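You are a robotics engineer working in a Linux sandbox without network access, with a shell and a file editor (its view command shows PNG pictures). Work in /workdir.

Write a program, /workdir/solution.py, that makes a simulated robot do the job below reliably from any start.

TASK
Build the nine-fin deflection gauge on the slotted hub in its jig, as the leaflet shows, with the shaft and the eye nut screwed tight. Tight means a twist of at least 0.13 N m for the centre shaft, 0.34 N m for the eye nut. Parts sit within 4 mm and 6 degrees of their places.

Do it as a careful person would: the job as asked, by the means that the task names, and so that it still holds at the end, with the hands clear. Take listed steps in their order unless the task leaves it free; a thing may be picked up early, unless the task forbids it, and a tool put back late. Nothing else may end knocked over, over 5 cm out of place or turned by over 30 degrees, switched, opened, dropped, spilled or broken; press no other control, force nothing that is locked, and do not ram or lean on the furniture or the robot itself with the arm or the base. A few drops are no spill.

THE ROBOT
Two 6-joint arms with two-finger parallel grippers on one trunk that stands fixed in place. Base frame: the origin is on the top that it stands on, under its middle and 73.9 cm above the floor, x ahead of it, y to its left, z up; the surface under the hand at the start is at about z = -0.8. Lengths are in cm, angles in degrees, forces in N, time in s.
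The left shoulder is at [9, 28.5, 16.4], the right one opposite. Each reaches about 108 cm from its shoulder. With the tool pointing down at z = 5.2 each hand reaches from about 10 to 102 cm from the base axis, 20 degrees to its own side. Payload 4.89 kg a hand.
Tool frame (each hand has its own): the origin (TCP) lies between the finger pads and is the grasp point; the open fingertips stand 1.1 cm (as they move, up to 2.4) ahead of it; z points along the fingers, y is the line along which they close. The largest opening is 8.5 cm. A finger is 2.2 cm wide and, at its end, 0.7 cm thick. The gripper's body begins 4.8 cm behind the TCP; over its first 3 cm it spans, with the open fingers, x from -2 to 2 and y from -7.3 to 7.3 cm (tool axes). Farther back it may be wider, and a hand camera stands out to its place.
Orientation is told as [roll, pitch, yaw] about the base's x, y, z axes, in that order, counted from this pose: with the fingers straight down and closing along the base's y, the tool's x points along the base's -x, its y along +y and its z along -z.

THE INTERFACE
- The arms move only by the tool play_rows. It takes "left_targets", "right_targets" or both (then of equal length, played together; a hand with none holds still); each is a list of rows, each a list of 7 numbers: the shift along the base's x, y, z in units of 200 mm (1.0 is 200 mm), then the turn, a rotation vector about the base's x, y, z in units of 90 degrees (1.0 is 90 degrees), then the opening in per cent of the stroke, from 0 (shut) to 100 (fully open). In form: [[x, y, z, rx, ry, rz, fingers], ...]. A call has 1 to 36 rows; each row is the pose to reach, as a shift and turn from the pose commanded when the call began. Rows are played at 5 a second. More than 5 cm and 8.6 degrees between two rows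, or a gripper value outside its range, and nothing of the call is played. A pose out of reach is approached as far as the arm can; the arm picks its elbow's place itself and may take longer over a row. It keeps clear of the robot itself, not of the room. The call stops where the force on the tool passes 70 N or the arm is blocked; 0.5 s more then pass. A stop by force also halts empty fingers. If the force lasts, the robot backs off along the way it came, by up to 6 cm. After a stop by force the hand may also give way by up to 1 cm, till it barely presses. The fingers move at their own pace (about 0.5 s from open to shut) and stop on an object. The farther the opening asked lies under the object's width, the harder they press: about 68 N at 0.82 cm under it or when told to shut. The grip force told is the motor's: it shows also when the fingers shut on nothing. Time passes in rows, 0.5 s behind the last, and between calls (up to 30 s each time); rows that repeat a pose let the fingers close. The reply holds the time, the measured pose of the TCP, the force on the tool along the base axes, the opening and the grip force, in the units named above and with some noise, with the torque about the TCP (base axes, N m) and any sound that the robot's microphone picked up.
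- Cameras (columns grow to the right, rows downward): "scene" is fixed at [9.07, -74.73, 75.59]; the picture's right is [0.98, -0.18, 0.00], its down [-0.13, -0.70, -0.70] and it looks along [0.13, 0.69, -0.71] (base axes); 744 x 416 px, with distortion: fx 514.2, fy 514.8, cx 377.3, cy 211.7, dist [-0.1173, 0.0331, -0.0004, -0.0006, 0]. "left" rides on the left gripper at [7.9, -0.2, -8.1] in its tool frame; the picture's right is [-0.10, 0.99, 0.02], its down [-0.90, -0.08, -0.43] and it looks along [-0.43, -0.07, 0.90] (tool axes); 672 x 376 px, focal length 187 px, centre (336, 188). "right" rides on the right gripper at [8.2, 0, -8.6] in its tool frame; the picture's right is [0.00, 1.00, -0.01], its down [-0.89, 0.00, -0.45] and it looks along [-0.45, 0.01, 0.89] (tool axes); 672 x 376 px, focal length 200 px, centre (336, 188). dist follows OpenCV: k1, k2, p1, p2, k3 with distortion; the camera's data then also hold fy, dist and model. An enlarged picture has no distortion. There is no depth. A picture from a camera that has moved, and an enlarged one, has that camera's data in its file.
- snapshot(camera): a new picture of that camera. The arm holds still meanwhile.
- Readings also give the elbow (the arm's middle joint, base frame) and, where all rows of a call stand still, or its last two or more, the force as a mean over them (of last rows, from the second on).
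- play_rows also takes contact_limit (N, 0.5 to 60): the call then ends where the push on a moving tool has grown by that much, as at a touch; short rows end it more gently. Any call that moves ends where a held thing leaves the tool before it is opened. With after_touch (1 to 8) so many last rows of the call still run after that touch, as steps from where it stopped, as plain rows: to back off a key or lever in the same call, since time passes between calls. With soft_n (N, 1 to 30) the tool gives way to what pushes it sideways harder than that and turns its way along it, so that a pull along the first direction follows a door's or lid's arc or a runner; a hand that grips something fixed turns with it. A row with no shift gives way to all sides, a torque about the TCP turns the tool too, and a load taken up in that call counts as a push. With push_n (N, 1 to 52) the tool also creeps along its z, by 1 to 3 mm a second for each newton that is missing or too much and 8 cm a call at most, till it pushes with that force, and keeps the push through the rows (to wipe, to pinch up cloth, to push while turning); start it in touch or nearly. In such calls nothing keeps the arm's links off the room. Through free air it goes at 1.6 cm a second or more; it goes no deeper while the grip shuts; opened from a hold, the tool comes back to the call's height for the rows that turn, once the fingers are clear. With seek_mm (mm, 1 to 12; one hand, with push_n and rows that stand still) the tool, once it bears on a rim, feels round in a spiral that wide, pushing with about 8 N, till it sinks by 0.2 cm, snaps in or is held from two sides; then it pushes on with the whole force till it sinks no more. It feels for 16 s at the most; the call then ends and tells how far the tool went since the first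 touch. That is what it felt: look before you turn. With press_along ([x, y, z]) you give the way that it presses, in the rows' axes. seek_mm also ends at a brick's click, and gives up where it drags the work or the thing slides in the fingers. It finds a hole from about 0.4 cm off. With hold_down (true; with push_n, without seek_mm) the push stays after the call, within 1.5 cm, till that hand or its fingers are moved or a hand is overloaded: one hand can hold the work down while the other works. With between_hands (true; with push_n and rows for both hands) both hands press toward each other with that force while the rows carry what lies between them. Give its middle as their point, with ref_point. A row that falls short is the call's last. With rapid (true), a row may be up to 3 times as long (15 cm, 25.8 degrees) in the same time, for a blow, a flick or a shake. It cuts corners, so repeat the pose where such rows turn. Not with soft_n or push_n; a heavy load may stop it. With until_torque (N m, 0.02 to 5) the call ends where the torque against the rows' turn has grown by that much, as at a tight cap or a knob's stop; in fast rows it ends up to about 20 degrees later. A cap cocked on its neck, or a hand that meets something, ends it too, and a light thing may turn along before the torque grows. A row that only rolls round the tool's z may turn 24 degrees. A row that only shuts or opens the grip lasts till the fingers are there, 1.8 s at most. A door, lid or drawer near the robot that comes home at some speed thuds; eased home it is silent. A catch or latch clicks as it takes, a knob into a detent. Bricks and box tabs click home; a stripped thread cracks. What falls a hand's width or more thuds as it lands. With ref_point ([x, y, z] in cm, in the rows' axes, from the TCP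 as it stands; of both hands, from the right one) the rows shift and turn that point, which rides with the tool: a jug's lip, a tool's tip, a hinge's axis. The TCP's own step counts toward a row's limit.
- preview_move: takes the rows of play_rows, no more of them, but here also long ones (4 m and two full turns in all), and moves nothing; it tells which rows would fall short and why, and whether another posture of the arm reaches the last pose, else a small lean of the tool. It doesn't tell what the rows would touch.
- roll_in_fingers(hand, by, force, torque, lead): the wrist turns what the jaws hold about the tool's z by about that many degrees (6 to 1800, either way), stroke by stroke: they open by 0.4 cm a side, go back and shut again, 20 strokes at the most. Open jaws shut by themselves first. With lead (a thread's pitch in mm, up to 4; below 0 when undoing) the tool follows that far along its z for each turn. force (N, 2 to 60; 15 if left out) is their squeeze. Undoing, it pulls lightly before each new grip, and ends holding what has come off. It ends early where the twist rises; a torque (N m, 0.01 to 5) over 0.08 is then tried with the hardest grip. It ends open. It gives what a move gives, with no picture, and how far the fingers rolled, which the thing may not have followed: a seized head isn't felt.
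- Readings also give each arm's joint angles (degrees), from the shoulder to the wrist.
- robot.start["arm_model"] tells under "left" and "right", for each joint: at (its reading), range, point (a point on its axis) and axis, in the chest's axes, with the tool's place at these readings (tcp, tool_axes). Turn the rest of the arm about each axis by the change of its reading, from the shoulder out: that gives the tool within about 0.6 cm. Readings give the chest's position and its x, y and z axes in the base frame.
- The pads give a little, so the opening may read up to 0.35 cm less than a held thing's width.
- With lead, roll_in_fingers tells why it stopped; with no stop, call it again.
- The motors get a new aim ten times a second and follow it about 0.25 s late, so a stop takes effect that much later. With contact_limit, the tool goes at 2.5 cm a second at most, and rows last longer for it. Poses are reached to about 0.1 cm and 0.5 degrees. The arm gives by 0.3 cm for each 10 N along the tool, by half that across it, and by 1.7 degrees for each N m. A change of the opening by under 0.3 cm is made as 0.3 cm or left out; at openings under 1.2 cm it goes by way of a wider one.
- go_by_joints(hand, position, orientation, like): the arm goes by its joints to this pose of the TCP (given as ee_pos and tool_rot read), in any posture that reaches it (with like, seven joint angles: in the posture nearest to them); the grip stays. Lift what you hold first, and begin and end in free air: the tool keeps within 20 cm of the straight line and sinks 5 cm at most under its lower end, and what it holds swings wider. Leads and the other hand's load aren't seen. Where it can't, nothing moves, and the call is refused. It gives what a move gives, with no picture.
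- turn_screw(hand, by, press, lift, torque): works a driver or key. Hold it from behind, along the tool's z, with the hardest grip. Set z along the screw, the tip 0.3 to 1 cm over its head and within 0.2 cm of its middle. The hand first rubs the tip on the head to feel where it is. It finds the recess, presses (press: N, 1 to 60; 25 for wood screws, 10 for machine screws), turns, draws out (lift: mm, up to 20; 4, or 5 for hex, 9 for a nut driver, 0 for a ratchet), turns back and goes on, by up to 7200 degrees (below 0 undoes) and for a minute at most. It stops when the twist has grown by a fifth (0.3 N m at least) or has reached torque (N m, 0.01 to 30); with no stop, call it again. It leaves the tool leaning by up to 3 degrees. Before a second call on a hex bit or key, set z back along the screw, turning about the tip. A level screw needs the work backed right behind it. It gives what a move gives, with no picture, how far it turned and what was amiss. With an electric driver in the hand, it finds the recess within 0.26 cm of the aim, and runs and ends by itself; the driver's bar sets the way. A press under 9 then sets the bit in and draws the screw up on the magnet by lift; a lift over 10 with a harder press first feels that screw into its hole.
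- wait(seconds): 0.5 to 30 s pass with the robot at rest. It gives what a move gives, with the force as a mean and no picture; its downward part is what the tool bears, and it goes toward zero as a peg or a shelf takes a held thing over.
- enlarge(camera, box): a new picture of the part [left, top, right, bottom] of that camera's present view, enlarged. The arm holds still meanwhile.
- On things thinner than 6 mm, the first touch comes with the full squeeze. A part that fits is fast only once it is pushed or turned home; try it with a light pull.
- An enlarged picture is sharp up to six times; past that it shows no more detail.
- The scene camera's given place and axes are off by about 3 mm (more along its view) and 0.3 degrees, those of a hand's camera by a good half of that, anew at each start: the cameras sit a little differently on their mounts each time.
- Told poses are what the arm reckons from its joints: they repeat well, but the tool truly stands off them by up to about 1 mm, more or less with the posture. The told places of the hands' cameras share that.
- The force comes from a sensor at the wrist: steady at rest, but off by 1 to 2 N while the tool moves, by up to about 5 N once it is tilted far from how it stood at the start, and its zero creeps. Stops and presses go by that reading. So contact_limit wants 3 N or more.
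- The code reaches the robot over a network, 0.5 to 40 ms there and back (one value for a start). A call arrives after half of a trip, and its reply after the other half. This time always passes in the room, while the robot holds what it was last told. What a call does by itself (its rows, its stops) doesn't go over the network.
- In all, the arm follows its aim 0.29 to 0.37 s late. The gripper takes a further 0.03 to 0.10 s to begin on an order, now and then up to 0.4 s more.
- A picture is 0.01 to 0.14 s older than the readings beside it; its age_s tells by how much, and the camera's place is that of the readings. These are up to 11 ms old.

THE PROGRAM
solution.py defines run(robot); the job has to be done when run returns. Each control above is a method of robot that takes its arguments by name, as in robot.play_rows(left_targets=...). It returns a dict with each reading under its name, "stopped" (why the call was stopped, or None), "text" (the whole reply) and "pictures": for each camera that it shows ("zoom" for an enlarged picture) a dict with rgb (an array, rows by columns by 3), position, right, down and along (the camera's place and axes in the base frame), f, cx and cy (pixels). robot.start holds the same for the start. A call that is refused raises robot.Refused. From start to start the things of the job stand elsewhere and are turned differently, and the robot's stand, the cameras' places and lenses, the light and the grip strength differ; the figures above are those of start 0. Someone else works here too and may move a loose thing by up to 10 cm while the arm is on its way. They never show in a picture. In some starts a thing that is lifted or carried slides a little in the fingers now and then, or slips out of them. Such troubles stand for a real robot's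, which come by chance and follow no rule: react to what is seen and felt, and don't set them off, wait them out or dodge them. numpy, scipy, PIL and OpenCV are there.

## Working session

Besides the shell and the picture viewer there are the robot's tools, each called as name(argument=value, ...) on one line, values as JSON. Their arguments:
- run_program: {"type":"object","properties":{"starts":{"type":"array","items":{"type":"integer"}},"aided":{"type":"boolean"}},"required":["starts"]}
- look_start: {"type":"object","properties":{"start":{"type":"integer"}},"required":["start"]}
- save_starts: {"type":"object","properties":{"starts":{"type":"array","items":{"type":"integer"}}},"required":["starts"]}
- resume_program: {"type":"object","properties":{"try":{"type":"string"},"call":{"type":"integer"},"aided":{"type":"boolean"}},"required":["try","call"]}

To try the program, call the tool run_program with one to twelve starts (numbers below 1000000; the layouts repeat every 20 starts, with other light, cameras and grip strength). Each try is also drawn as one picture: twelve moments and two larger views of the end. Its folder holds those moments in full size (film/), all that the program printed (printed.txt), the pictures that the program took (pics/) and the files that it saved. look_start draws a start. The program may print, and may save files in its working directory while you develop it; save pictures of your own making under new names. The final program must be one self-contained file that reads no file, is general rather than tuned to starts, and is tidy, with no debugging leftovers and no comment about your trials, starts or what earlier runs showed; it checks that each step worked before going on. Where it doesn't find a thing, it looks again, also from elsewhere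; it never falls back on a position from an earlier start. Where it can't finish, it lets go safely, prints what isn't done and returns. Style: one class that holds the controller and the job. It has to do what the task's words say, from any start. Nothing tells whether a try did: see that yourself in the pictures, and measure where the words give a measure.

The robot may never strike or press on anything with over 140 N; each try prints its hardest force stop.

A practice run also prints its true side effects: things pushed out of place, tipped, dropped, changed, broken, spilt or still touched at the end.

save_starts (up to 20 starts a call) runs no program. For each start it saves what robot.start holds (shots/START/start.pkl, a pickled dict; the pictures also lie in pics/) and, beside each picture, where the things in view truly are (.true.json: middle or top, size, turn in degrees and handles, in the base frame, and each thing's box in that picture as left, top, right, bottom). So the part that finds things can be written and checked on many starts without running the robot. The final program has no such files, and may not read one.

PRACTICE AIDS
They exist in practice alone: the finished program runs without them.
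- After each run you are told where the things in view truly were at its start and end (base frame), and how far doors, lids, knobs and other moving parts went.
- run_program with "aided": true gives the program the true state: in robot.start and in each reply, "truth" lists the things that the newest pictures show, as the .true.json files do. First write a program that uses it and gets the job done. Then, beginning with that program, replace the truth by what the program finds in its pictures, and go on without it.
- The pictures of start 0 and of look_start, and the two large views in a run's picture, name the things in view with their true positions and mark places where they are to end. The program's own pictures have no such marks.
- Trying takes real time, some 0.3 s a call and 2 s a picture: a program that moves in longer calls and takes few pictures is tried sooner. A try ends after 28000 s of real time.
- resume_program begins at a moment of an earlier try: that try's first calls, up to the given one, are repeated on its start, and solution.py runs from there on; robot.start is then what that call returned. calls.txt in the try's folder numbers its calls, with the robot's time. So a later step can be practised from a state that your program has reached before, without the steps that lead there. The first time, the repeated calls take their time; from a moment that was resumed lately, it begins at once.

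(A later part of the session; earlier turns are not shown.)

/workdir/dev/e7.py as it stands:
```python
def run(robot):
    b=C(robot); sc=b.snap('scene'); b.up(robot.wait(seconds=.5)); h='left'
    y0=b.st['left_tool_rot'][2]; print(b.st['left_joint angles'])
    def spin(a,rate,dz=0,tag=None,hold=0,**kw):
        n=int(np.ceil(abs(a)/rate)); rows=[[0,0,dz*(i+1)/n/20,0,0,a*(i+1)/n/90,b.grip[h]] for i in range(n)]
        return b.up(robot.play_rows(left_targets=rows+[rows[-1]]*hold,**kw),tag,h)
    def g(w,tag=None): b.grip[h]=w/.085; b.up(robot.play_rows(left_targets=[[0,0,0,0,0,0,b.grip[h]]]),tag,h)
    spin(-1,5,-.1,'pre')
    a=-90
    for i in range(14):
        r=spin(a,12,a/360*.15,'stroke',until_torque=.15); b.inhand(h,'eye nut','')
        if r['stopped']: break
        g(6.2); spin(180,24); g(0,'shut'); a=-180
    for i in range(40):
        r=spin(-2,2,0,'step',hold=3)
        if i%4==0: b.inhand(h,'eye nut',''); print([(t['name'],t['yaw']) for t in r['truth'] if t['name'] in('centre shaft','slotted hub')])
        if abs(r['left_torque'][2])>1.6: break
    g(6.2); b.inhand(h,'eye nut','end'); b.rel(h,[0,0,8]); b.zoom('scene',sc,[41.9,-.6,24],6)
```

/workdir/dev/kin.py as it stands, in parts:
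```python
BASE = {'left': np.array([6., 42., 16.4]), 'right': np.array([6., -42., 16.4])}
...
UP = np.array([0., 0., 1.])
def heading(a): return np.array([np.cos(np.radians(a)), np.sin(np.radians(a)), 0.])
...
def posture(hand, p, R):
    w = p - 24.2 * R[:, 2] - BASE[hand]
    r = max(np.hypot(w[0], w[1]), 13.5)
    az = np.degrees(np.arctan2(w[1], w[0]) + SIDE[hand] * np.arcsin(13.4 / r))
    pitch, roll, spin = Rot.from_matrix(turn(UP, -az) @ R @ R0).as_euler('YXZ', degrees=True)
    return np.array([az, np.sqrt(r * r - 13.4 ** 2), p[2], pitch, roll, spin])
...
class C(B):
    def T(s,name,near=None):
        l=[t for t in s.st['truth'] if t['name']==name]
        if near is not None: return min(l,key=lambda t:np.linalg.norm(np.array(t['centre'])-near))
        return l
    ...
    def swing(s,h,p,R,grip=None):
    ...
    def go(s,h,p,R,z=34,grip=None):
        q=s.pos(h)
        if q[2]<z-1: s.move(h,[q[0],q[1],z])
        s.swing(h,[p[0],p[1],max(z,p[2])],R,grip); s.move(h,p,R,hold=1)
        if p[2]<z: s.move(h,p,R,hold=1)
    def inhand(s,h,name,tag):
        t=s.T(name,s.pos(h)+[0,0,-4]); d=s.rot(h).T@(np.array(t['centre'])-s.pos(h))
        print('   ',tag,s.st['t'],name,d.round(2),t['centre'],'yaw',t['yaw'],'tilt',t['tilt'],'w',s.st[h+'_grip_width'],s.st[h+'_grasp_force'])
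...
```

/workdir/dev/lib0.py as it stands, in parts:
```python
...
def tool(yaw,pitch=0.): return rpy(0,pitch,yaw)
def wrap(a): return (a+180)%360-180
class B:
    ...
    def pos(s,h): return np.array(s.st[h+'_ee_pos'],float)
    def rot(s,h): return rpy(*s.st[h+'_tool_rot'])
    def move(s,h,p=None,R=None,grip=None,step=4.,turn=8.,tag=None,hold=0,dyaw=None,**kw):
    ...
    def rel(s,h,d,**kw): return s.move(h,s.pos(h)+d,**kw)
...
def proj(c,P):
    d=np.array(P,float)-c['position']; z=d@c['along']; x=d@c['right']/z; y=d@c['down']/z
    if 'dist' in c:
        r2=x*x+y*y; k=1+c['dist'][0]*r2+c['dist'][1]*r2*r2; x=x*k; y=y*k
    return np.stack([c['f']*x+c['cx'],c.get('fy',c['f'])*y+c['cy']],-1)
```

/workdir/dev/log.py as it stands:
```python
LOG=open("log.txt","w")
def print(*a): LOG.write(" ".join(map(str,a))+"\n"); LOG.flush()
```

```bash
cd /workdir
cat > dev/e8.py <<'E'
import json
def run(robot):
    b=C(robot); T={}; N=[3]; idx={}
    def note(r,tag):
        for t in r.get('truth',[]):
            t=dict(t); t.pop('box',None); T.setdefault(t['name']+str([round(x/2) for x in t['centre']]),t)
        for k,p in r['pictures'].items():
            q=dict(p); q['rgb']=cv2.imencode('.png',p['rgb'])[1]; q['tag']=tag; q['hand']=tag[1]; h=tag[1]
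            if h!='scene': q['tcp']=b.pos(h); q['R']=b.rot(h); q['w']=b.st[h+'_grip_width']
            q['truth']=r['truth']; pickle.dump(q,F); F.flush()
        return p
    F=open('views.pkl','wb')
    mount={}
    for h in BASE:
        p=robot.start['pictures'][h]; R=b.rot(h); mount[h]=dict(position=R.T@(p['position']-b.pos(h)),**{k:R.T@p[k] for k in('right','down','along')},f=p['f'],cx=336,cy=188)
    def look(h,P,z,tag):
        u=proj(mount[h],b.rot(h).T@(np.array(P)-b.pos(h))); w,hh=336/z,188/z; x=np.clip(u[0],w,672-w); y=np.clip(u[1],hh,376-hh)
        return note(robot.enlarge(camera=h,box=[float(x-w),float(y-hh),float(x+w),float(y+hh)]),(tag,h))
    park={'left':[34,36,40],'right':[34,-36,40]}
    for h in park: b.move(h,[*b.pos(h)[:2],40],tool(0))
    for h in park: b.swing(h,park[h],tool(0))
    for h,sg in(('right',-1),('left',1)):
        for x,y in((40,36),(40,18),(40,2),(16,4),(24,20),(28,38)):
            b.go(h,[x,sg*y,40],tool(0))
            note(robot.snapshot(camera=h),('wide',h))
            for y0 in(0,90): note(robot.enlarge(camera=h,box=[207,y0,465,y0+144]),('survey',h))
        b.swing(h,park[h],tool(0))
    def get(n): return [t for t in T.values() if t['name']==n]
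    sc=robot.start['pictures']['scene']
    for x,y in((35,0),(28,5),(42,-3),(25,15),(30,-8),(40,8)):
        if not get('slotted hub'):
            u=proj(sc,[x,y,5]); note(robot.enlarge(camera='scene',box=[u[0]-20,u[1]-20,u[0]+20,u[1]+20]),('sc','scene'))
            look('left',[x,y,5],9,'sc')
    json.dump(list(T.values()),open('truth.json','w'))
    hub=get('slotted hub')[0]; sh=b.T('centre shaft')[0]; K=sh['size'][2]/16.8; S=b.T('nose cap')[0]['size'][0]/11.16; z0=b.T('red collar')[0]['foot_top_z'][0]
    H=np.array(hub['centre'])*[1,1,0]; top=z0+6.4*K; Ht=H+UP*top
    def az(h,p): return posture(h,np.array(p,float),tool(0))[0]
    for h in park:
        a=az(h,H)
        for rel,z,tilt in((-135,20,0),(-45,20,0),(45,20,0),(135,20,0),(90,38,0),(90,27,22),(-90,27,22),(-90,38,0)):
            R=tool(a+rel,tilt); b.go(h,Ht-R[:,2]*z,R,z=0); look(h,Ht,4 if z<30 else 6,'calib')
        for n in('centre shaft','nose cap','brass washer','red collar','eye nut'):
            t=b.T(n)[0]; c=np.array(t['centre'])
            if (c[1]>0)!=(h=='left'): continue
            for rel,z in((0,30),(120,24)):
                p=c*[1,1,0]+UP*z; b.go(h,p,tool(az(h,c)+rel),z=30); look(h,c,2.5 if n=='centre shaft' else 4 if n=='nose cap' else 6,n)
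                note(robot.snapshot(camera=h),('wide2',h))
        b.go(h,park[h],tool(0))
    slots=[hub['yaw']-90+40*i for i in range(9)]; cur=None
    fins=sorted(b.T('gauge fin'),key=lambda t:t['centre'][1])
    for f in fins:
        c=np.array(f['centre']); opts=[]
        for h in BASE:
            for fl in (0,180):
              for sl in slots:
                if abs(wrap(f['yaw']+180+fl-az(h,c)))<172 and abs(wrap(sl+180+fl-az(h,H+4*heading(sl))))<172: opts.append((np.linalg.norm(c[:2]-BASE[h][:2])+fl-abs(wrap(sl+180-az(h,H)))*.01,h,fl,sl))
        _,h,fl,sl=min(opts); slots.remove(sl); print('FIN',h,fl,sl,f['centre'])
        if cur and cur!=h: b.go(cur,park[cur],tool(0))
        cur=h; R=tool(f['yaw']+180+fl)
        g=c*[1,1,0]-heading(f['yaw'])*.2*S+[0,0,f['foot_top_z'][1]-1.5]
        b.go(h,g+[0,0,14],R,grip=8.5,z=30); look(h,c,2.5,'finhigh'); b.move(h,g+[0,0,5],R,grip=2.6,hold=1); look(h,c+UP*2,2.5,'finlow'); b.move(h,g,R,contact_limit=5); b.move(h,grip=0); b.inhand(h,'gauge fin','shut')
        b.rel(h,[0,0,3],step=1); b.inhand(h,'gauge fin','up'); look(h,b.pos(h)-UP*3+heading(f['yaw'])*2,2.2,'held')
        zc=z0+38.3*K-.5; b.move(h,[g[0],g[1],zc]); b.inhand(h,'gauge fin','high')
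        g=H+heading(sl)*(4.735-.2)*S+[0,0,top+12.45*K-1.5]; R=tool(sl+180+fl)
        b.swing(h,[g[0],g[1],zc],R); b.inhand(h,'gauge fin','there'); b.move(h,g+[0,0,2.6*K],R,hold=1); b.move(h,g+[0,0,2.4*K],R,hold=1); b.inhand(h,'gauge fin','over'); look(h,b.pos(h)-UP*3+heading(sl)*2,2.2,'held')
        b.move(h,g+[0,0,-.4],contact_limit=8,step=.3); print('   short',round(b.pos(h)[2]-g[2],2),b.st[h+'_contact_force']); b.inhand(h,'gauge fin','in')
        b.move(h,grip=1.25); b.rel(h,[0,0,5],step=1.5)
    print([(t['centre'],t['yaw'],t['tilt']) for t in b.T('gauge fin')])
E
cat dev/log.py dev/lib0.py dev/kin.py dev/e8.py > solution.py; df -h /workdir | tail -1; (for i in $(seq 40); do sleep 20; free -m | sed -n 2p; uptime; done > tmp/mem.txt &) ; true
```

```text
/dev/vda        252G  1.7G   80G   2% /
```

run_program(starts=[100,101,102,103,104,105,106,107,108,109], aided=true)

```text
start 100: the program ran to its end; ended at 445 s after 353 calls; force stops 0; side effects: none; picture: runs/012_start100/film.png
truly, at the start (base frame, cm): gauge fin middle [28.7, -17.6, 6.9], turned 21.0 degrees; gauge fin middle [27.4, -14.0, 6.9], turned 21.0 degrees; gauge fin middle [26.0, -10.4, 6.9], turned 21.0 degrees; gauge fin middle [24.7, -6.8, 6.9], turned 21.0 degrees; gauge fin middle [23.3, -3.3, 6.9], turned 21.0 degrees; gauge fin middle [28.7, 4.7, 6.9], turned -153.0 degrees; gauge fin middle [30.4, 1.2, 6.9], turned -153.0 degrees; gauge fin middle [32.2, -2.2, 6.9], turned -153.0 degrees; gauge fin middle [33.9, -5.6, 6.9], turned -153.0 degrees; brass washer middle [43.6, 17.1, -0.5], turned 125.0 degrees; red collar middle [18.5, -30.0, -0.3], turned 41.0 degrees; centre shaft middle [25.2, 33.0, 8.5], turned 136.0 degrees; eye nut middle [12.4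, -0.1, 0.2], turned 14.0 degrees; alcohol spray trigger middle [55.9, 31.4, 17.1], turned to -0.0 degrees (shut 0.0, open 20.0); alcohol spray middle [54.2, 33.8, 10.4], turned 124.0 degrees; leaflet middle [54.7, -13.3, 11.6], turned -70.0 degrees
truly, at the end (base frame, cm): gauge fin middle [29.7, 15.0, 10.5], turned -10.0 degrees; gauge fin middle [27.0, 19.7, 10.5], turned 70.0 degrees; gauge fin middle [29.1, 17.9, 10.5], turned 30.0 degrees; gauge fin middle [24.1, 19.7, 10.5], turned 110.0 degrees; gauge fin middle [28.3, 12.5, 10.5], turned -50.0 degrees; gauge fin middle [22.8, 12.5, 10.5], turned -130.0 degrees; gauge fin middle [25.6, 11.5, 10.5], turned -90.0 degrees; gauge fin middle [21.4, 15.0, 10.5], turned -170.0 degrees; gauge fin middle [21.8, 17.9, 10.5], turned 150.0 degrees; nose cap middle [8.5, 13.3, 1.2], turned 93.0 degrees; brass washer middle [43.6, 17.1, -0.5], turned 125.0 degrees; red collar middle [18.5, -30.0, -0.3], turned 41.0 degrees; centre shaft middle [25.2, 33.0, 8.5], turned 136.0 degrees; eye nut middle [12.4, -0.1, 0.2], turned 14.0 degrees; slotted hub middle [25.5, 15.7, 3.9], turned -80.0 degrees; fin holder middle [32.5, 0.1, 0.5], turned -63.0 degrees
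truly, parts that move: alcohol spray trigger turns from 0 (shut) to 20 (open) degrees: -0 at the start, -0 to -0 on the way, -0 at the end

start 101: the program ran to its end; ended at 425 s after 344 calls; force stops 0; side effects: the hand isn't clear of gm fin4; picture: runs/012_start101/film.png
truly, at the start (base frame, cm): gauge fin middle [32.1, -16.8, 7.4], turned -155.0 degrees; gauge fin middle [33.7, -20.3, 7.4], turned -155.0 degrees; gauge fin middle [35.3, -23.7, 7.4], turned -155.0 degrees; gauge fin middle [37.0, -27.2, 7.4], turned -155.0 degrees; gauge fin middle [38.6, -30.7, 7.4], turned -155.0 degrees; gauge fin middle [45.0, -11.2, 7.4], turned -164.0 degrees; gauge fin middle [46.1, -14.9, 7.4], turned -164.0 degrees; gauge fin middle [47.1, -18.6, 7.4], turned -164.0 degrees; gauge fin middle [48.1, -22.3, 7.4], turned -164.0 degrees; nose cap middle [20.5, 16.4, 1.8], turned 119.0 degrees; brass washer middle [25.4, -9.6, 0.1], turned -143.0 degrees; red collar middle [18.4, -24.5, 0.3], turned 39.0 degrees; centre shaft middle [51.0, 31.5, 8.9], turned 86.0 degrees; eye nut middle [32.7, -40.5, 0.8], turned -31.0 degrees; leaflet middle [66.3, -18.4, 12.1], turned -78.0 degrees; parts board middle [52.5, 24.8, 1.1], turned -67.0 degrees
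truly, at the end (base frame, cm): gauge fin middle [32.1, -0.9, 10.8], turned -169.0 degrees; gauge fin middle [32.5, 1.9, 10.8], turned 151.0 degrees; gauge fin middle [34.7, 3.8, 10.8], turned 111.0 degrees; gauge fin middle [40.5, -0.8, 10.8], turned -9.0 degrees; gauge fin middle [37.7, 3.9, 10.8], turned 71.0 degrees; gauge fin middle [39.9, 2.1, 10.8], turned 31.0 degrees; gauge fin middle [33.6, -3.4, 10.8], turned -129.0 degrees; gauge fin middle [36.4, -4.4, 10.8], turned -89.0 degrees; gauge fin middle [39.1, -3.3, 10.8], turned -49.0 degrees; nose cap middle [20.5, 16.4, 1.8], turned 119.0 degrees; brass washer middle [25.4, -9.6, 0.1], turned -143.0 degrees; red collar middle [18.4, -24.5, 0.3], turned 39.0 degrees; centre shaft middle [51.0, 31.5, 8.9], turned 86.0 degrees; eye nut middle [32.7, -40.5, 0.8], turned -31.0 degrees; slotted hub middle [36.3, -0.1, 4.4], turned -78.0 degrees; fin holder middle [47.8, -16.3, 1.1], turned -74.0 degrees

start 102: the program ran to its end; ended at 414 s after 344 calls; force stops 0; side effects: the hand isn't clear of gm fin1; picture: runs/012_start102/film.png
truly, at the start (base frame, cm): gauge fin middle [38.4, 36.1, 7.2], turned -173.0 degrees; gauge fin middle [38.8, 32.1, 7.2], turned -173.0 degrees; gauge fin middle [39.3, 28.0, 7.2], turned -173.0 degrees; gauge fin middle [39.8, 23.9, 7.2], turned -173.0 degrees; gauge fin middle [40.3, 19.8, 7.2], turned -173.0 degrees; gauge fin middle [35.3, -8.1, 7.2], turned -132.0 degrees; gauge fin middle [38.4, -10.9, 7.2], turned -132.0 degrees; gauge fin middle [41.4, -13.7, 7.2], turned -132.0 degrees; gauge fin middle [44.4, -16.4, 7.2], turned -132.0 degrees; nose cap middle [13.8, 12.3, 1.2], turned 95.0 degrees; brass washer middle [6.6, -8.4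, -0.5], turned -111.0 degrees; red collar middle [5.8, -18.2, -0.3], turned 170.0 degrees; centre shaft middle [25.6, -7.8, 8.8], turned -36.0 degrees; eye nut middle [33.3, -21.4, 0.2], turned -34.0 degrees; alcohol spray trigger middle [54.5, 46.4, 18.8], turned to -0.0 degrees (shut 0.0, open 20.0); alcohol spray middle [51.4, 46.7, 11.4], turned 174.0 degrees
truly, at the end (base frame, cm): gauge fin middle [25.7, 12.1, 10.8], turned 149.0 degrees; gauge fin middle [25.1, 9.0, 10.8], turned -171.0 degrees; gauge fin middle [26.6, 6.4, 10.8], turned -131.0 degrees; gauge fin middle [29.5, 5.3, 10.8], turned -91.0 degrees; gauge fin middle [32.4, 6.3, 10.8], turned -51.0 degrees; gauge fin middle [34.0, 8.9, 10.8], turned -11.0 degrees; gauge fin middle [28.1, 14.1, 10.8], turned 109.0 degrees; gauge fin middle [33.5, 12.0, 10.8], turned 29.0 degrees; gauge fin middle [31.2, 13.9, 10.8], turned 69.0 degrees; nose cap middle [13.8, 12.3, 1.2], turned 95.0 degrees; brass washer middle [6.6, -8.4, -0.5], turned -111.0 degrees; red collar middle [5.8, -18.2, -0.3], turned 170.0 degrees; centre shaft middle [25.6, -7.8, 8.8], turned -36.0 degrees; eye nut middle [33.3, -21.4, 0.2], turned -34.0 degrees; slotted hub middle [29.6, 9.8, 4.0], turned -81.0 degrees; fin holder middle [40.7, 28.2, 0.5], turned -83.0 degrees
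truly, parts that move: alcohol spray trigger turns from 0 (shut) to 20 (open) degrees: -0 at the start, -0 to -0 on the way, -0 at the end

start 103: the program ran to its end; ended at 423 s after 347 calls; force stops 0; side effects: the hand isn't clear of gm fin0; picture: runs/012_start103/film.png
truly, at the start (base frame, cm): gauge fin middle [55.8, 32.0, 7.7], turned 137.0 degrees; gauge fin middle [52.8, 28.9, 7.7], turned 137.0 degrees; gauge fin middle [49.9, 25.7, 7.7], turned 137.0 degrees; gauge fin middle [47.0, 22.6, 7.7], turned 137.0 degrees; gauge fin middle [44.1, 19.4, 7.7], turned 137.0 degrees; gauge fin middle [49.3, -16.2, 7.7], turned -176.0 degrees; gauge fin middle [49.6, -20.4, 7.7], turned -176.0 degrees; gauge fin middle [50.0, -24.7, 7.7], turned -176.0 degrees; gauge fin middle [50.3, -29.0, 7.7], turned -176.0 degrees; nose cap middle [30.7, 23.0, 1.8], turned 46.0 degrees; brass washer middle [52.0, -40.6, 0.0], turned -122.0 degrees; red collar middle [22.3, -37.2, 0.2], turned 75.0 degrees; centre shaft middle [35.0, -20.3, 9.4], turned -26.0 degrees; eye nut middle [33.1, -11.4, 0.8], turned 177.0 degrees; fin holder middle [51.0, 24.7, 1.1], turned -133.0 degrees; fin holder middle [51.3, -22.5, 1.1], turned -86.0 degrees
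truly, at the end (base frame, cm): gauge fin middle [36.9, -0.1, 11.4], turned 144.0 degrees; gauge fin middle [36.0, -3.2, 11.4], turned -176.0 degrees; gauge fin middle [37.3, -6.1, 11.4], turned -137.0 degrees; gauge fin middle [47.1, 22.5, 7.7], turned 138.0 degrees; gauge fin middle [43.4, -6.8, 11.4], turned -57.0 degrees; gauge fin middle [39.7, 1.7, 11.4], turned 104.0 degrees; gauge fin middle [45.3, -4.2, 11.4], turned -16.0 degrees; gauge fin middle [42.9, 1.4, 11.4], turned 64.0 degrees; gauge fin middle [45.1, -1.0, 11.4], turned 24.0 degrees; nose cap middle [30.7, 23.0, 1.8], turned 46.0 degrees; brass washer middle [52.0, -40.6, 0.0], turned -122.0 degrees; red collar middle [22.3, -37.2, 0.2], turned 75.0 degrees; centre shaft middle [35.0, -20.3, 9.4], turned -26.0 degrees; eye nut middle [33.1, -11.4, 0.8], turned 177.0 degrees; slotted hub middle [40.7, -2.9, 4.6], turned -87.0 degrees; fin holder middle [51.3, -22.6, 1.1], turned -86.0 degrees

start 104: the program ran to its end; ended at 419 s after 345 calls; force stops 0; side effects: the hand isn't clear of gm fin1; picture: runs/012_start104/film.png
truly, at the start (base frame, cm): gauge fin middle [52.6, 29.4, 8.2], turned 157.0 degrees; gauge fin middle [51.0, 25.5, 8.2], turned 157.0 degrees; gauge fin middle [49.3, 21.5, 8.2], turned 157.0 degrees; gauge fin middle [47.6, 17.6, 8.2], turned 157.0 degrees; gauge fin middle [46.0, 13.7, 8.2], turned 157.0 degrees; gauge fin middle [47.9, -21.3, 8.2], turned 178.0 degrees; gauge fin middle [47.7, -25.5, 8.2], turned 178.0 degrees; gauge fin middle [47.5, -29.8, 8.2], turned 178.0 degrees; gauge fin middle [47.4, -34.1, 8.2], turned 178.0 degrees; nose cap middle [15.8, 18.9, 2.0], turned 99.0 degrees; brass washer middle [54.5, -1.7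, 0.1], turned 114.0 degrees; red collar middle [29.8, 11.7, 0.4], turned 91.0 degrees; centre shaft middle [26.6, -24.0, 9.9], turned -32.0 degrees; eye nut middle [39.0, -15.9, 0.9], turned -162.0 degrees; leaflet middle [69.4, -29.2, 13.9], turned -99.0 degrees; fin holder middle [50.6, 21.0, 1.3], turned -113.0 degrees
truly, at the end (base frame, cm): gauge fin middle [36.3, 1.0, 12.0], turned 132.0 degrees; gauge fin middle [34.8, -1.9, 12.0], turned 172.0 degrees; gauge fin middle [35.5, -5.1, 12.0], turned -148.0 degrees; gauge fin middle [38.1, -7.1, 12.0], turned -108.0 degrees; gauge fin middle [41.3, -7.0, 12.0], turned -68.0 degrees; gauge fin middle [43.7, -4.8, 12.0], turned -28.0 degrees; gauge fin middle [39.3, 2.1, 12.0], turned 92.0 degrees; gauge fin middle [44.1, -1.6, 12.0], turned 12.0 degrees; gauge fin middle [42.4, 1.2, 12.0], turned 52.0 degrees; nose cap middle [15.8, 18.9, 2.0], turned 99.0 degrees; brass washer middle [54.5, -1.7, 0.1], turned 114.0 degrees; red collar middle [29.8, 11.7, 0.4], turned 91.0 degrees; centre shaft middle [26.6, -24.0, 9.9], turned -32.0 degrees; eye nut middle [39.0, -15.9, 0.9], turned -162.0 degrees; slotted hub middle [39.5, -2.6, 4.9], turned -98.0 degrees; fin holder middle [50.6, 21.0, 1.3], turned -113.0 degrees

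start 105: the program ran to its end; ended at 385 s after 380 calls; force stops 0; side effects: none; picture: runs/012_start105/film.png
truly, at the start (base frame, cm): gauge fin middle [37.5, -38.8, 7.2], turned -4.0 degrees; gauge fin middle [37.8, -35.0, 7.2], turned -4.0 degrees; gauge fin middle [38.0, -31.2, 7.2], turned -4.0 degrees; gauge fin middle [38.3, -27.4, 7.2], turned -4.0 degrees; gauge fin middle [38.6, -23.5, 7.2], turned -4.0 degrees; gauge fin middle [19.2, -33.2, 7.2], turned -153.0 degrees; gauge fin middle [21.0, -36.7, 7.2], turned -153.0 degrees; gauge fin middle [22.7, -40.1, 7.2], turned -153.0 degrees; gauge fin middle [24.4, -43.5, 7.2], turned -153.0 degrees; nose cap middle [18.9, 12.3, 1.7], turned 95.0 degrees; brass washer middle [4.0, -25.8, 0.0], turned 125.0 degrees; red collar middle [45.3, -39.5, 0.2], turned 48.0 degrees; centre shaft middle [47.9, 2.1, 8.8], turned -87.0 degrees; eye nut middle [13.5, -18.3, 0.7], turned -83.0 degrees; slotted hub middle [28.5, -7.2, 4.3], turned -87.0 degrees; parts board middle [45.6, 7.6, 1.0], turned 112.0 degrees
truly, at the end (base frame, cm): gauge fin middle [37.5, -38.8, 7.2], turned -4.0 degrees; gauge fin middle [15.7, -12.2, 0.0], turned -96.0 degrees; gauge fin middle [25.4, -10.1, 10.7], turned -137.0 degrees; gauge fin middle [24.3, -7.5, 10.7], turned -177.0 degrees; gauge fin middle [38.6, -23.6, 7.2], turned -4.0 degrees; gauge fin middle [19.2, -33.2, 7.2], turned -153.0 degrees; gauge fin middle [21.0, -36.7, 7.2], turned -153.0 degrees; gauge fin middle [22.7, -40.1, 7.2], turned -153.0 degrees; gauge fin middle [24.4, -43.5, 7.2], turned -153.0 degrees; nose cap middle [18.9, 12.3, 1.7], turned 95.0 degrees; brass washer middle [4.0, -25.8, 0.0], turned 125.0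 degrees; centre shaft middle [47.9, 2.1, 8.8], turned -87.0 degrees; eye nut middle [13.5, -18.3, 0.7], turned -83.0 degrees; bar code scanner middle [56.3, 19.2, 8.2], turned -101.0 degrees

start 106: the program ran to its end; ended at 426 s after 345 calls; force stops 0; side effects: the hand isn't clear of gm fin5; picture: runs/012_start106/film.png
truly, at the start (base frame, cm): gauge fin middle [39.1, -13.4, 6.5], turned 175.0 degrees; gauge fin middle [38.8, -17.2, 6.5], turned 175.0 degrees; gauge fin middle [38.4, -21.0, 6.5], turned 175.0 degrees; gauge fin middle [38.1, -24.8, 6.5], turned 175.0 degrees; gauge fin middle [37.8, -28.5, 6.5], turned 175.0 degrees; gauge fin middle [55.2, 20.7, 6.5], turned 142.0 degrees; gauge fin middle [52.9, 17.7, 6.5], turned 142.0 degrees; gauge fin middle [50.5, 14.7, 6.5], turned 142.0 degrees; gauge fin middle [48.2, 11.7, 6.5], turned 142.0 degrees; nose cap middle [19.1, 26.1, 1.0], turned 29.0 degrees; brass washer middle [45.1, 4.0, -0.7], turned 52.0 degrees; red collar middle [18.0, -27.7, -0.5], turned 34.0 degrees; centre shaft middle [23.0, -5.2, 8.0], turned 53.0 degrees; eye nut middle [27.1, -26.4, 0.4], turned -2.0 degrees; leaflet middle [58.3, -25.4, 11.1], turned -99.0 degrees; fin holder middle [52.7, 15.4, 0.3], turned -128.0 degrees
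truly, at the end (base frame, cm): gauge fin middle [35.8, 1.5, 9.9], turned -70.0 degrees; gauge fin middle [31.7, 8.7, 9.9], turned 130.0 degrees; gauge fin middle [38.0, 3.3, 9.9], turned -30.0 degrees; gauge fin middle [34.4, 9.6, 9.9], turned 90.0 degrees; gauge fin middle [38.5, 6.2, 9.9], turned 10.0 degrees; gauge fin middle [30.3, 6.2, 9.9], turned 170.0 degrees; gauge fin middle [30.7, 3.4, 9.9], turned -150.0 degrees; gauge fin middle [37.0, 8.7, 9.9], turned 50.0 degrees; gauge fin middle [32.9, 1.5, 9.9], turned -110.0 degrees; nose cap middle [19.1, 26.1, 1.0], turned 29.0 degrees; brass washer middle [45.1, 4.0, -0.7], turned 52.0 degrees; red collar middle [18.0, -27.7, -0.5], turned 34.0 degrees; centre shaft middle [23.0, -5.2, 8.0], turned 53.0 degrees; eye nut middle [27.1, -26.4, 0.4], turned -2.0 degrees; slotted hub middle [34.4, 5.5, 3.5], turned -100.0 degrees; alcohol spray trigger middle [27.7, -41.5, 15.2], turned to -0.0 degrees (shut 0.0, open 20.0)
truly, parts that move: alcohol spray trigger turns from 0 (shut) to 20 (open) degrees: -0 at the start, -0 to -0 on the way, -0 at the end

start 107: the program ran to its end; ended at 411 s after 344 calls; force stops 0; side effects: the hand isn't clear of gm fin6; picture: runs/012_start107/film.png
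truly, at the start (base frame, cm): gauge fin middle [41.1, 25.2, 8.4], turned -173.0 degrees; gauge fin middle [41.6, 21.1, 8.4], turned -173.0 degrees; gauge fin middle [42.2, 17.0, 8.4], turned -173.0 degrees; gauge fin middle [42.7, 12.8, 8.4], turned -173.0 degrees; gauge fin middle [43.3, 8.7, 8.4], turned -173.0 degrees; gauge fin middle [38.3, -13.7, 8.4], turned -165.0 degrees; gauge fin middle [39.4, -17.7, 8.4], turned -165.0 degrees; gauge fin middle [40.4, -21.7, 8.4], turned -165.0 degrees; gauge fin middle [41.5, -25.7, 8.4], turned -165.0 degrees; nose cap middle [16.2, 20.6, 1.7], turned -81.0 degrees; brass washer middle [18.4, -27.6, -0.3], turned -141.0 degrees; centre shaft middle [26.2, -17.7, 10.3], turned -71.0 degrees; eye nut middle [33.9, -40.8, 0.4], turned 72.0 degrees; leaflet middle [63.9, -25.2, 12.8], turned -83.0 degrees; fin holder middle [41.2, -19.4, 0.9], turned -75.0 degrees; slotted hub middle [30.2, -4.4, 4.8], turned -76.0 degrees
truly, at the end (base frame, cm): gauge fin middle [26.1, -2.4, 12.6], turned 154.0 degrees; gauge fin middle [25.8, -5.5, 12.6], turned -166.0 degrees; gauge fin middle [34.1, -1.8, 12.6], turned 34.0 degrees; gauge fin middle [27.5, -8.1, 12.6], turned -126.0 degrees; gauge fin middle [30.5, -9.0, 12.6], turned -86.0 degrees; gauge fin middle [33.5, -7.7, 12.6], turned -46.0 degrees; gauge fin middle [28.4, -0.1, 12.6], turned 114.0 degrees; gauge fin middle [34.8, -4.8, 12.6], turned -6.0 degrees; gauge fin middle [31.5, 0.1, 12.6], turned 74.0 degrees; nose cap middle [16.2, 20.6, 1.7], turned -81.0 degrees; brass washer middle [18.4, -27.6, -0.3], turned -141.0 degrees; red collar middle [25.8, -41.3, -0.1], turned -11.0 degrees; centre shaft middle [26.2, -17.7, 10.3], turned -71.0 degrees; eye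 nut middle [33.9, -40.8, 0.4], turned 72.0 degrees; slotted hub middle [30.3, -4.4, 4.8], turned -76.0 degrees; fin holder middle [41.2, -19.4, 0.9], turned -75.0 degrees

start 108: the program ran to its end; ended at 490 s after 362 calls; force stops 0; side effects: the hand isn't clear of gm fin3; picture: runs/012_start108/film.png
truly, at the start (base frame, cm): gauge fin middle [50.5, -21.0, 7.0], turned 19.0 degrees; gauge fin middle [49.3, -17.4, 7.0], turned 19.0 degrees; gauge fin middle [48.0, -13.7, 7.0], turned 19.0 degrees; gauge fin middle [46.8, -10.0, 7.0], turned 19.0 degrees; gauge fin middle [45.5, -6.4, 7.0], turned 19.0 degrees; gauge fin middle [22.7, -8.0, 7.0], turned -158.0 degrees; gauge fin middle [24.1, -11.6, 7.0], turned -158.0 degrees; gauge fin middle [25.6, -15.2, 7.0], turned -158.0 degrees; gauge fin middle [27.1, -18.7, 7.0], turned -158.0 degrees; nose cap middle [48.4, 21.1, 1.3], turned -161.0 degrees; brass washer middle [34.8, -1.2, -0.5], turned 164.0 degrees; red collar middle [42.2, -23.2, -0.3], turned 176.0 degrees; centre shaft middle [21.3, 20.6, 8.7], turned -93.0 degrees; eye nut middle [43.5, 3.0, 0.2], turned 56.0 degrees; leaflet middle [65.8, -13.2, 12.3], turned -75.0 degrees; fin holder middle [46.8, -14.1, 0.6], turned 109.0 degrees
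truly, at the end (base frame, cm): gauge fin middle [36.2, 11.6, 10.6], turned 34.0 degrees; gauge fin middle [35.6, 6.2, 10.6], turned -46.0 degrees; gauge fin middle [33.0, 5.0, 10.6], turned -86.0 degrees; gauge fin middle [30.1, 5.9, 10.6], turned -126.0 degrees; gauge fin middle [28.5, 8.3, 10.6], turned -166.0 degrees; gauge fin middle [28.8, 11.1, 10.6], turned 154.0 degrees; gauge fin middle [30.9, 13.1, 10.6], turned 114.0 degrees; gauge fin middle [36.9, 8.8, 10.6], turned -6.0 degrees; gauge fin middle [33.8, 13.4, 10.6], turned 74.0 degrees; nose cap middle [48.4, 21.1, 1.3], turned -161.0 degrees; brass washer middle [34.8, -1.2, -0.5], turned 164.0 degrees; red collar middle [42.2, -23.2, -0.3], turned 176.0 degrees; centre shaft middle [21.3, 20.6, 8.7], turned -93.0 degrees; eye nut middle [43.5, 3.0, 0.2], turned 56.0 degrees; slotted hub middle [32.6, 9.3, 4.0], turned -76.0 degrees; fin holder middle [26.1, -12.9, 0.6], turned -68.0 degrees

start 109: the program ran to its end; ended at 417 s after 351 calls; force stops 0; side effects: the hand isn't clear of gm fin4; picture: runs/012_start109/film.png
truly, at the start (base frame, cm): gauge fin middle [20.1, 31.4, 6.6], turned -137.0 degrees; gauge fin middle [22.7, 28.6, 6.6], turned -137.0 degrees; gauge fin middle [25.3, 25.8, 6.6], turned -137.0 degrees; gauge fin middle [28.0, 23.0, 6.6], turned -137.0 degrees; gauge fin middle [30.6, 20.2, 6.6], turned -137.0 degrees; gauge fin middle [33.3, -6.5, 6.6], turned 171.0 degrees; gauge fin middle [32.7, -10.3, 6.6], turned 171.0 degrees; gauge fin middle [32.1, -14.0, 6.6], turned 171.0 degrees; gauge fin middle [31.6, -17.8, 6.6], turned 171.0 degrees; nose cap middle [3.9, 18.0, 1.0], turned 116.0 degrees; brass washer middle [37.3, 7.8,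 -0.7], turned 113.0 degrees; red collar middle [34.4, -25.9, -0.5], turned 30.0 degrees; centre shaft middle [7.1, -12.2, 8.2], turned 64.0 degrees; eye nut middle [38.3, -1.5, -0.1], turned 32.0 degrees; slotted hub middle [26.2, 6.6, 3.6], turned -78.0 degrees; leaflet middle [56.4, -5.0, 11.5], turned -82.0 degrees
truly, at the end (base frame, cm): gauge fin middle [20.2, 31.3, 6.6], turned -137.0 degrees; gauge fin middle [22.5, 8.6, 10.1], turned 152.0 degrees; gauge fin middle [22.1, 5.7, 10.1], turned -168.0 degrees; gauge fin middle [23.6, 3.3, 10.1], turned -128.0 degrees; gauge fin middle [26.4, 2.3, 10.1], turned -88.0 degrees; gauge fin middle [30.4, 6.0, 10.1], turned -8.0 degrees; gauge fin middle [24.7, 10.5, 10.1], turned 112.0 degrees; gauge fin middle [29.8, 8.8, 10.1], turned 32.0 degrees; gauge fin middle [27.5, 10.6, 10.1], turned 72.0 degrees; nose cap middle [3.9, 18.0, 1.0], turned 116.0 degrees; brass washer middle [37.3, 7.8, -0.7], turned 113.0 degrees; red collar middle [34.4, -25.9, -0.5], turned 30.0 degrees; centre shaft middle [7.1, -12.2, 8.2], turned 64.0 degrees; eye nut middle [38.3, -1.5, -0.1], turned 32.0 degrees; slotted hub middle [26.2, 6.6, 3.6], turned -78.0 degrees; fin holder middle [33.7, -12.4, 0.3], turned -99.0 degrees
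truly, parts that move: alcohol spray trigger turns from 0 (shut) to 20 (open) degrees: -0 at the start, -0 to -0 on the way, -0 at the end
```

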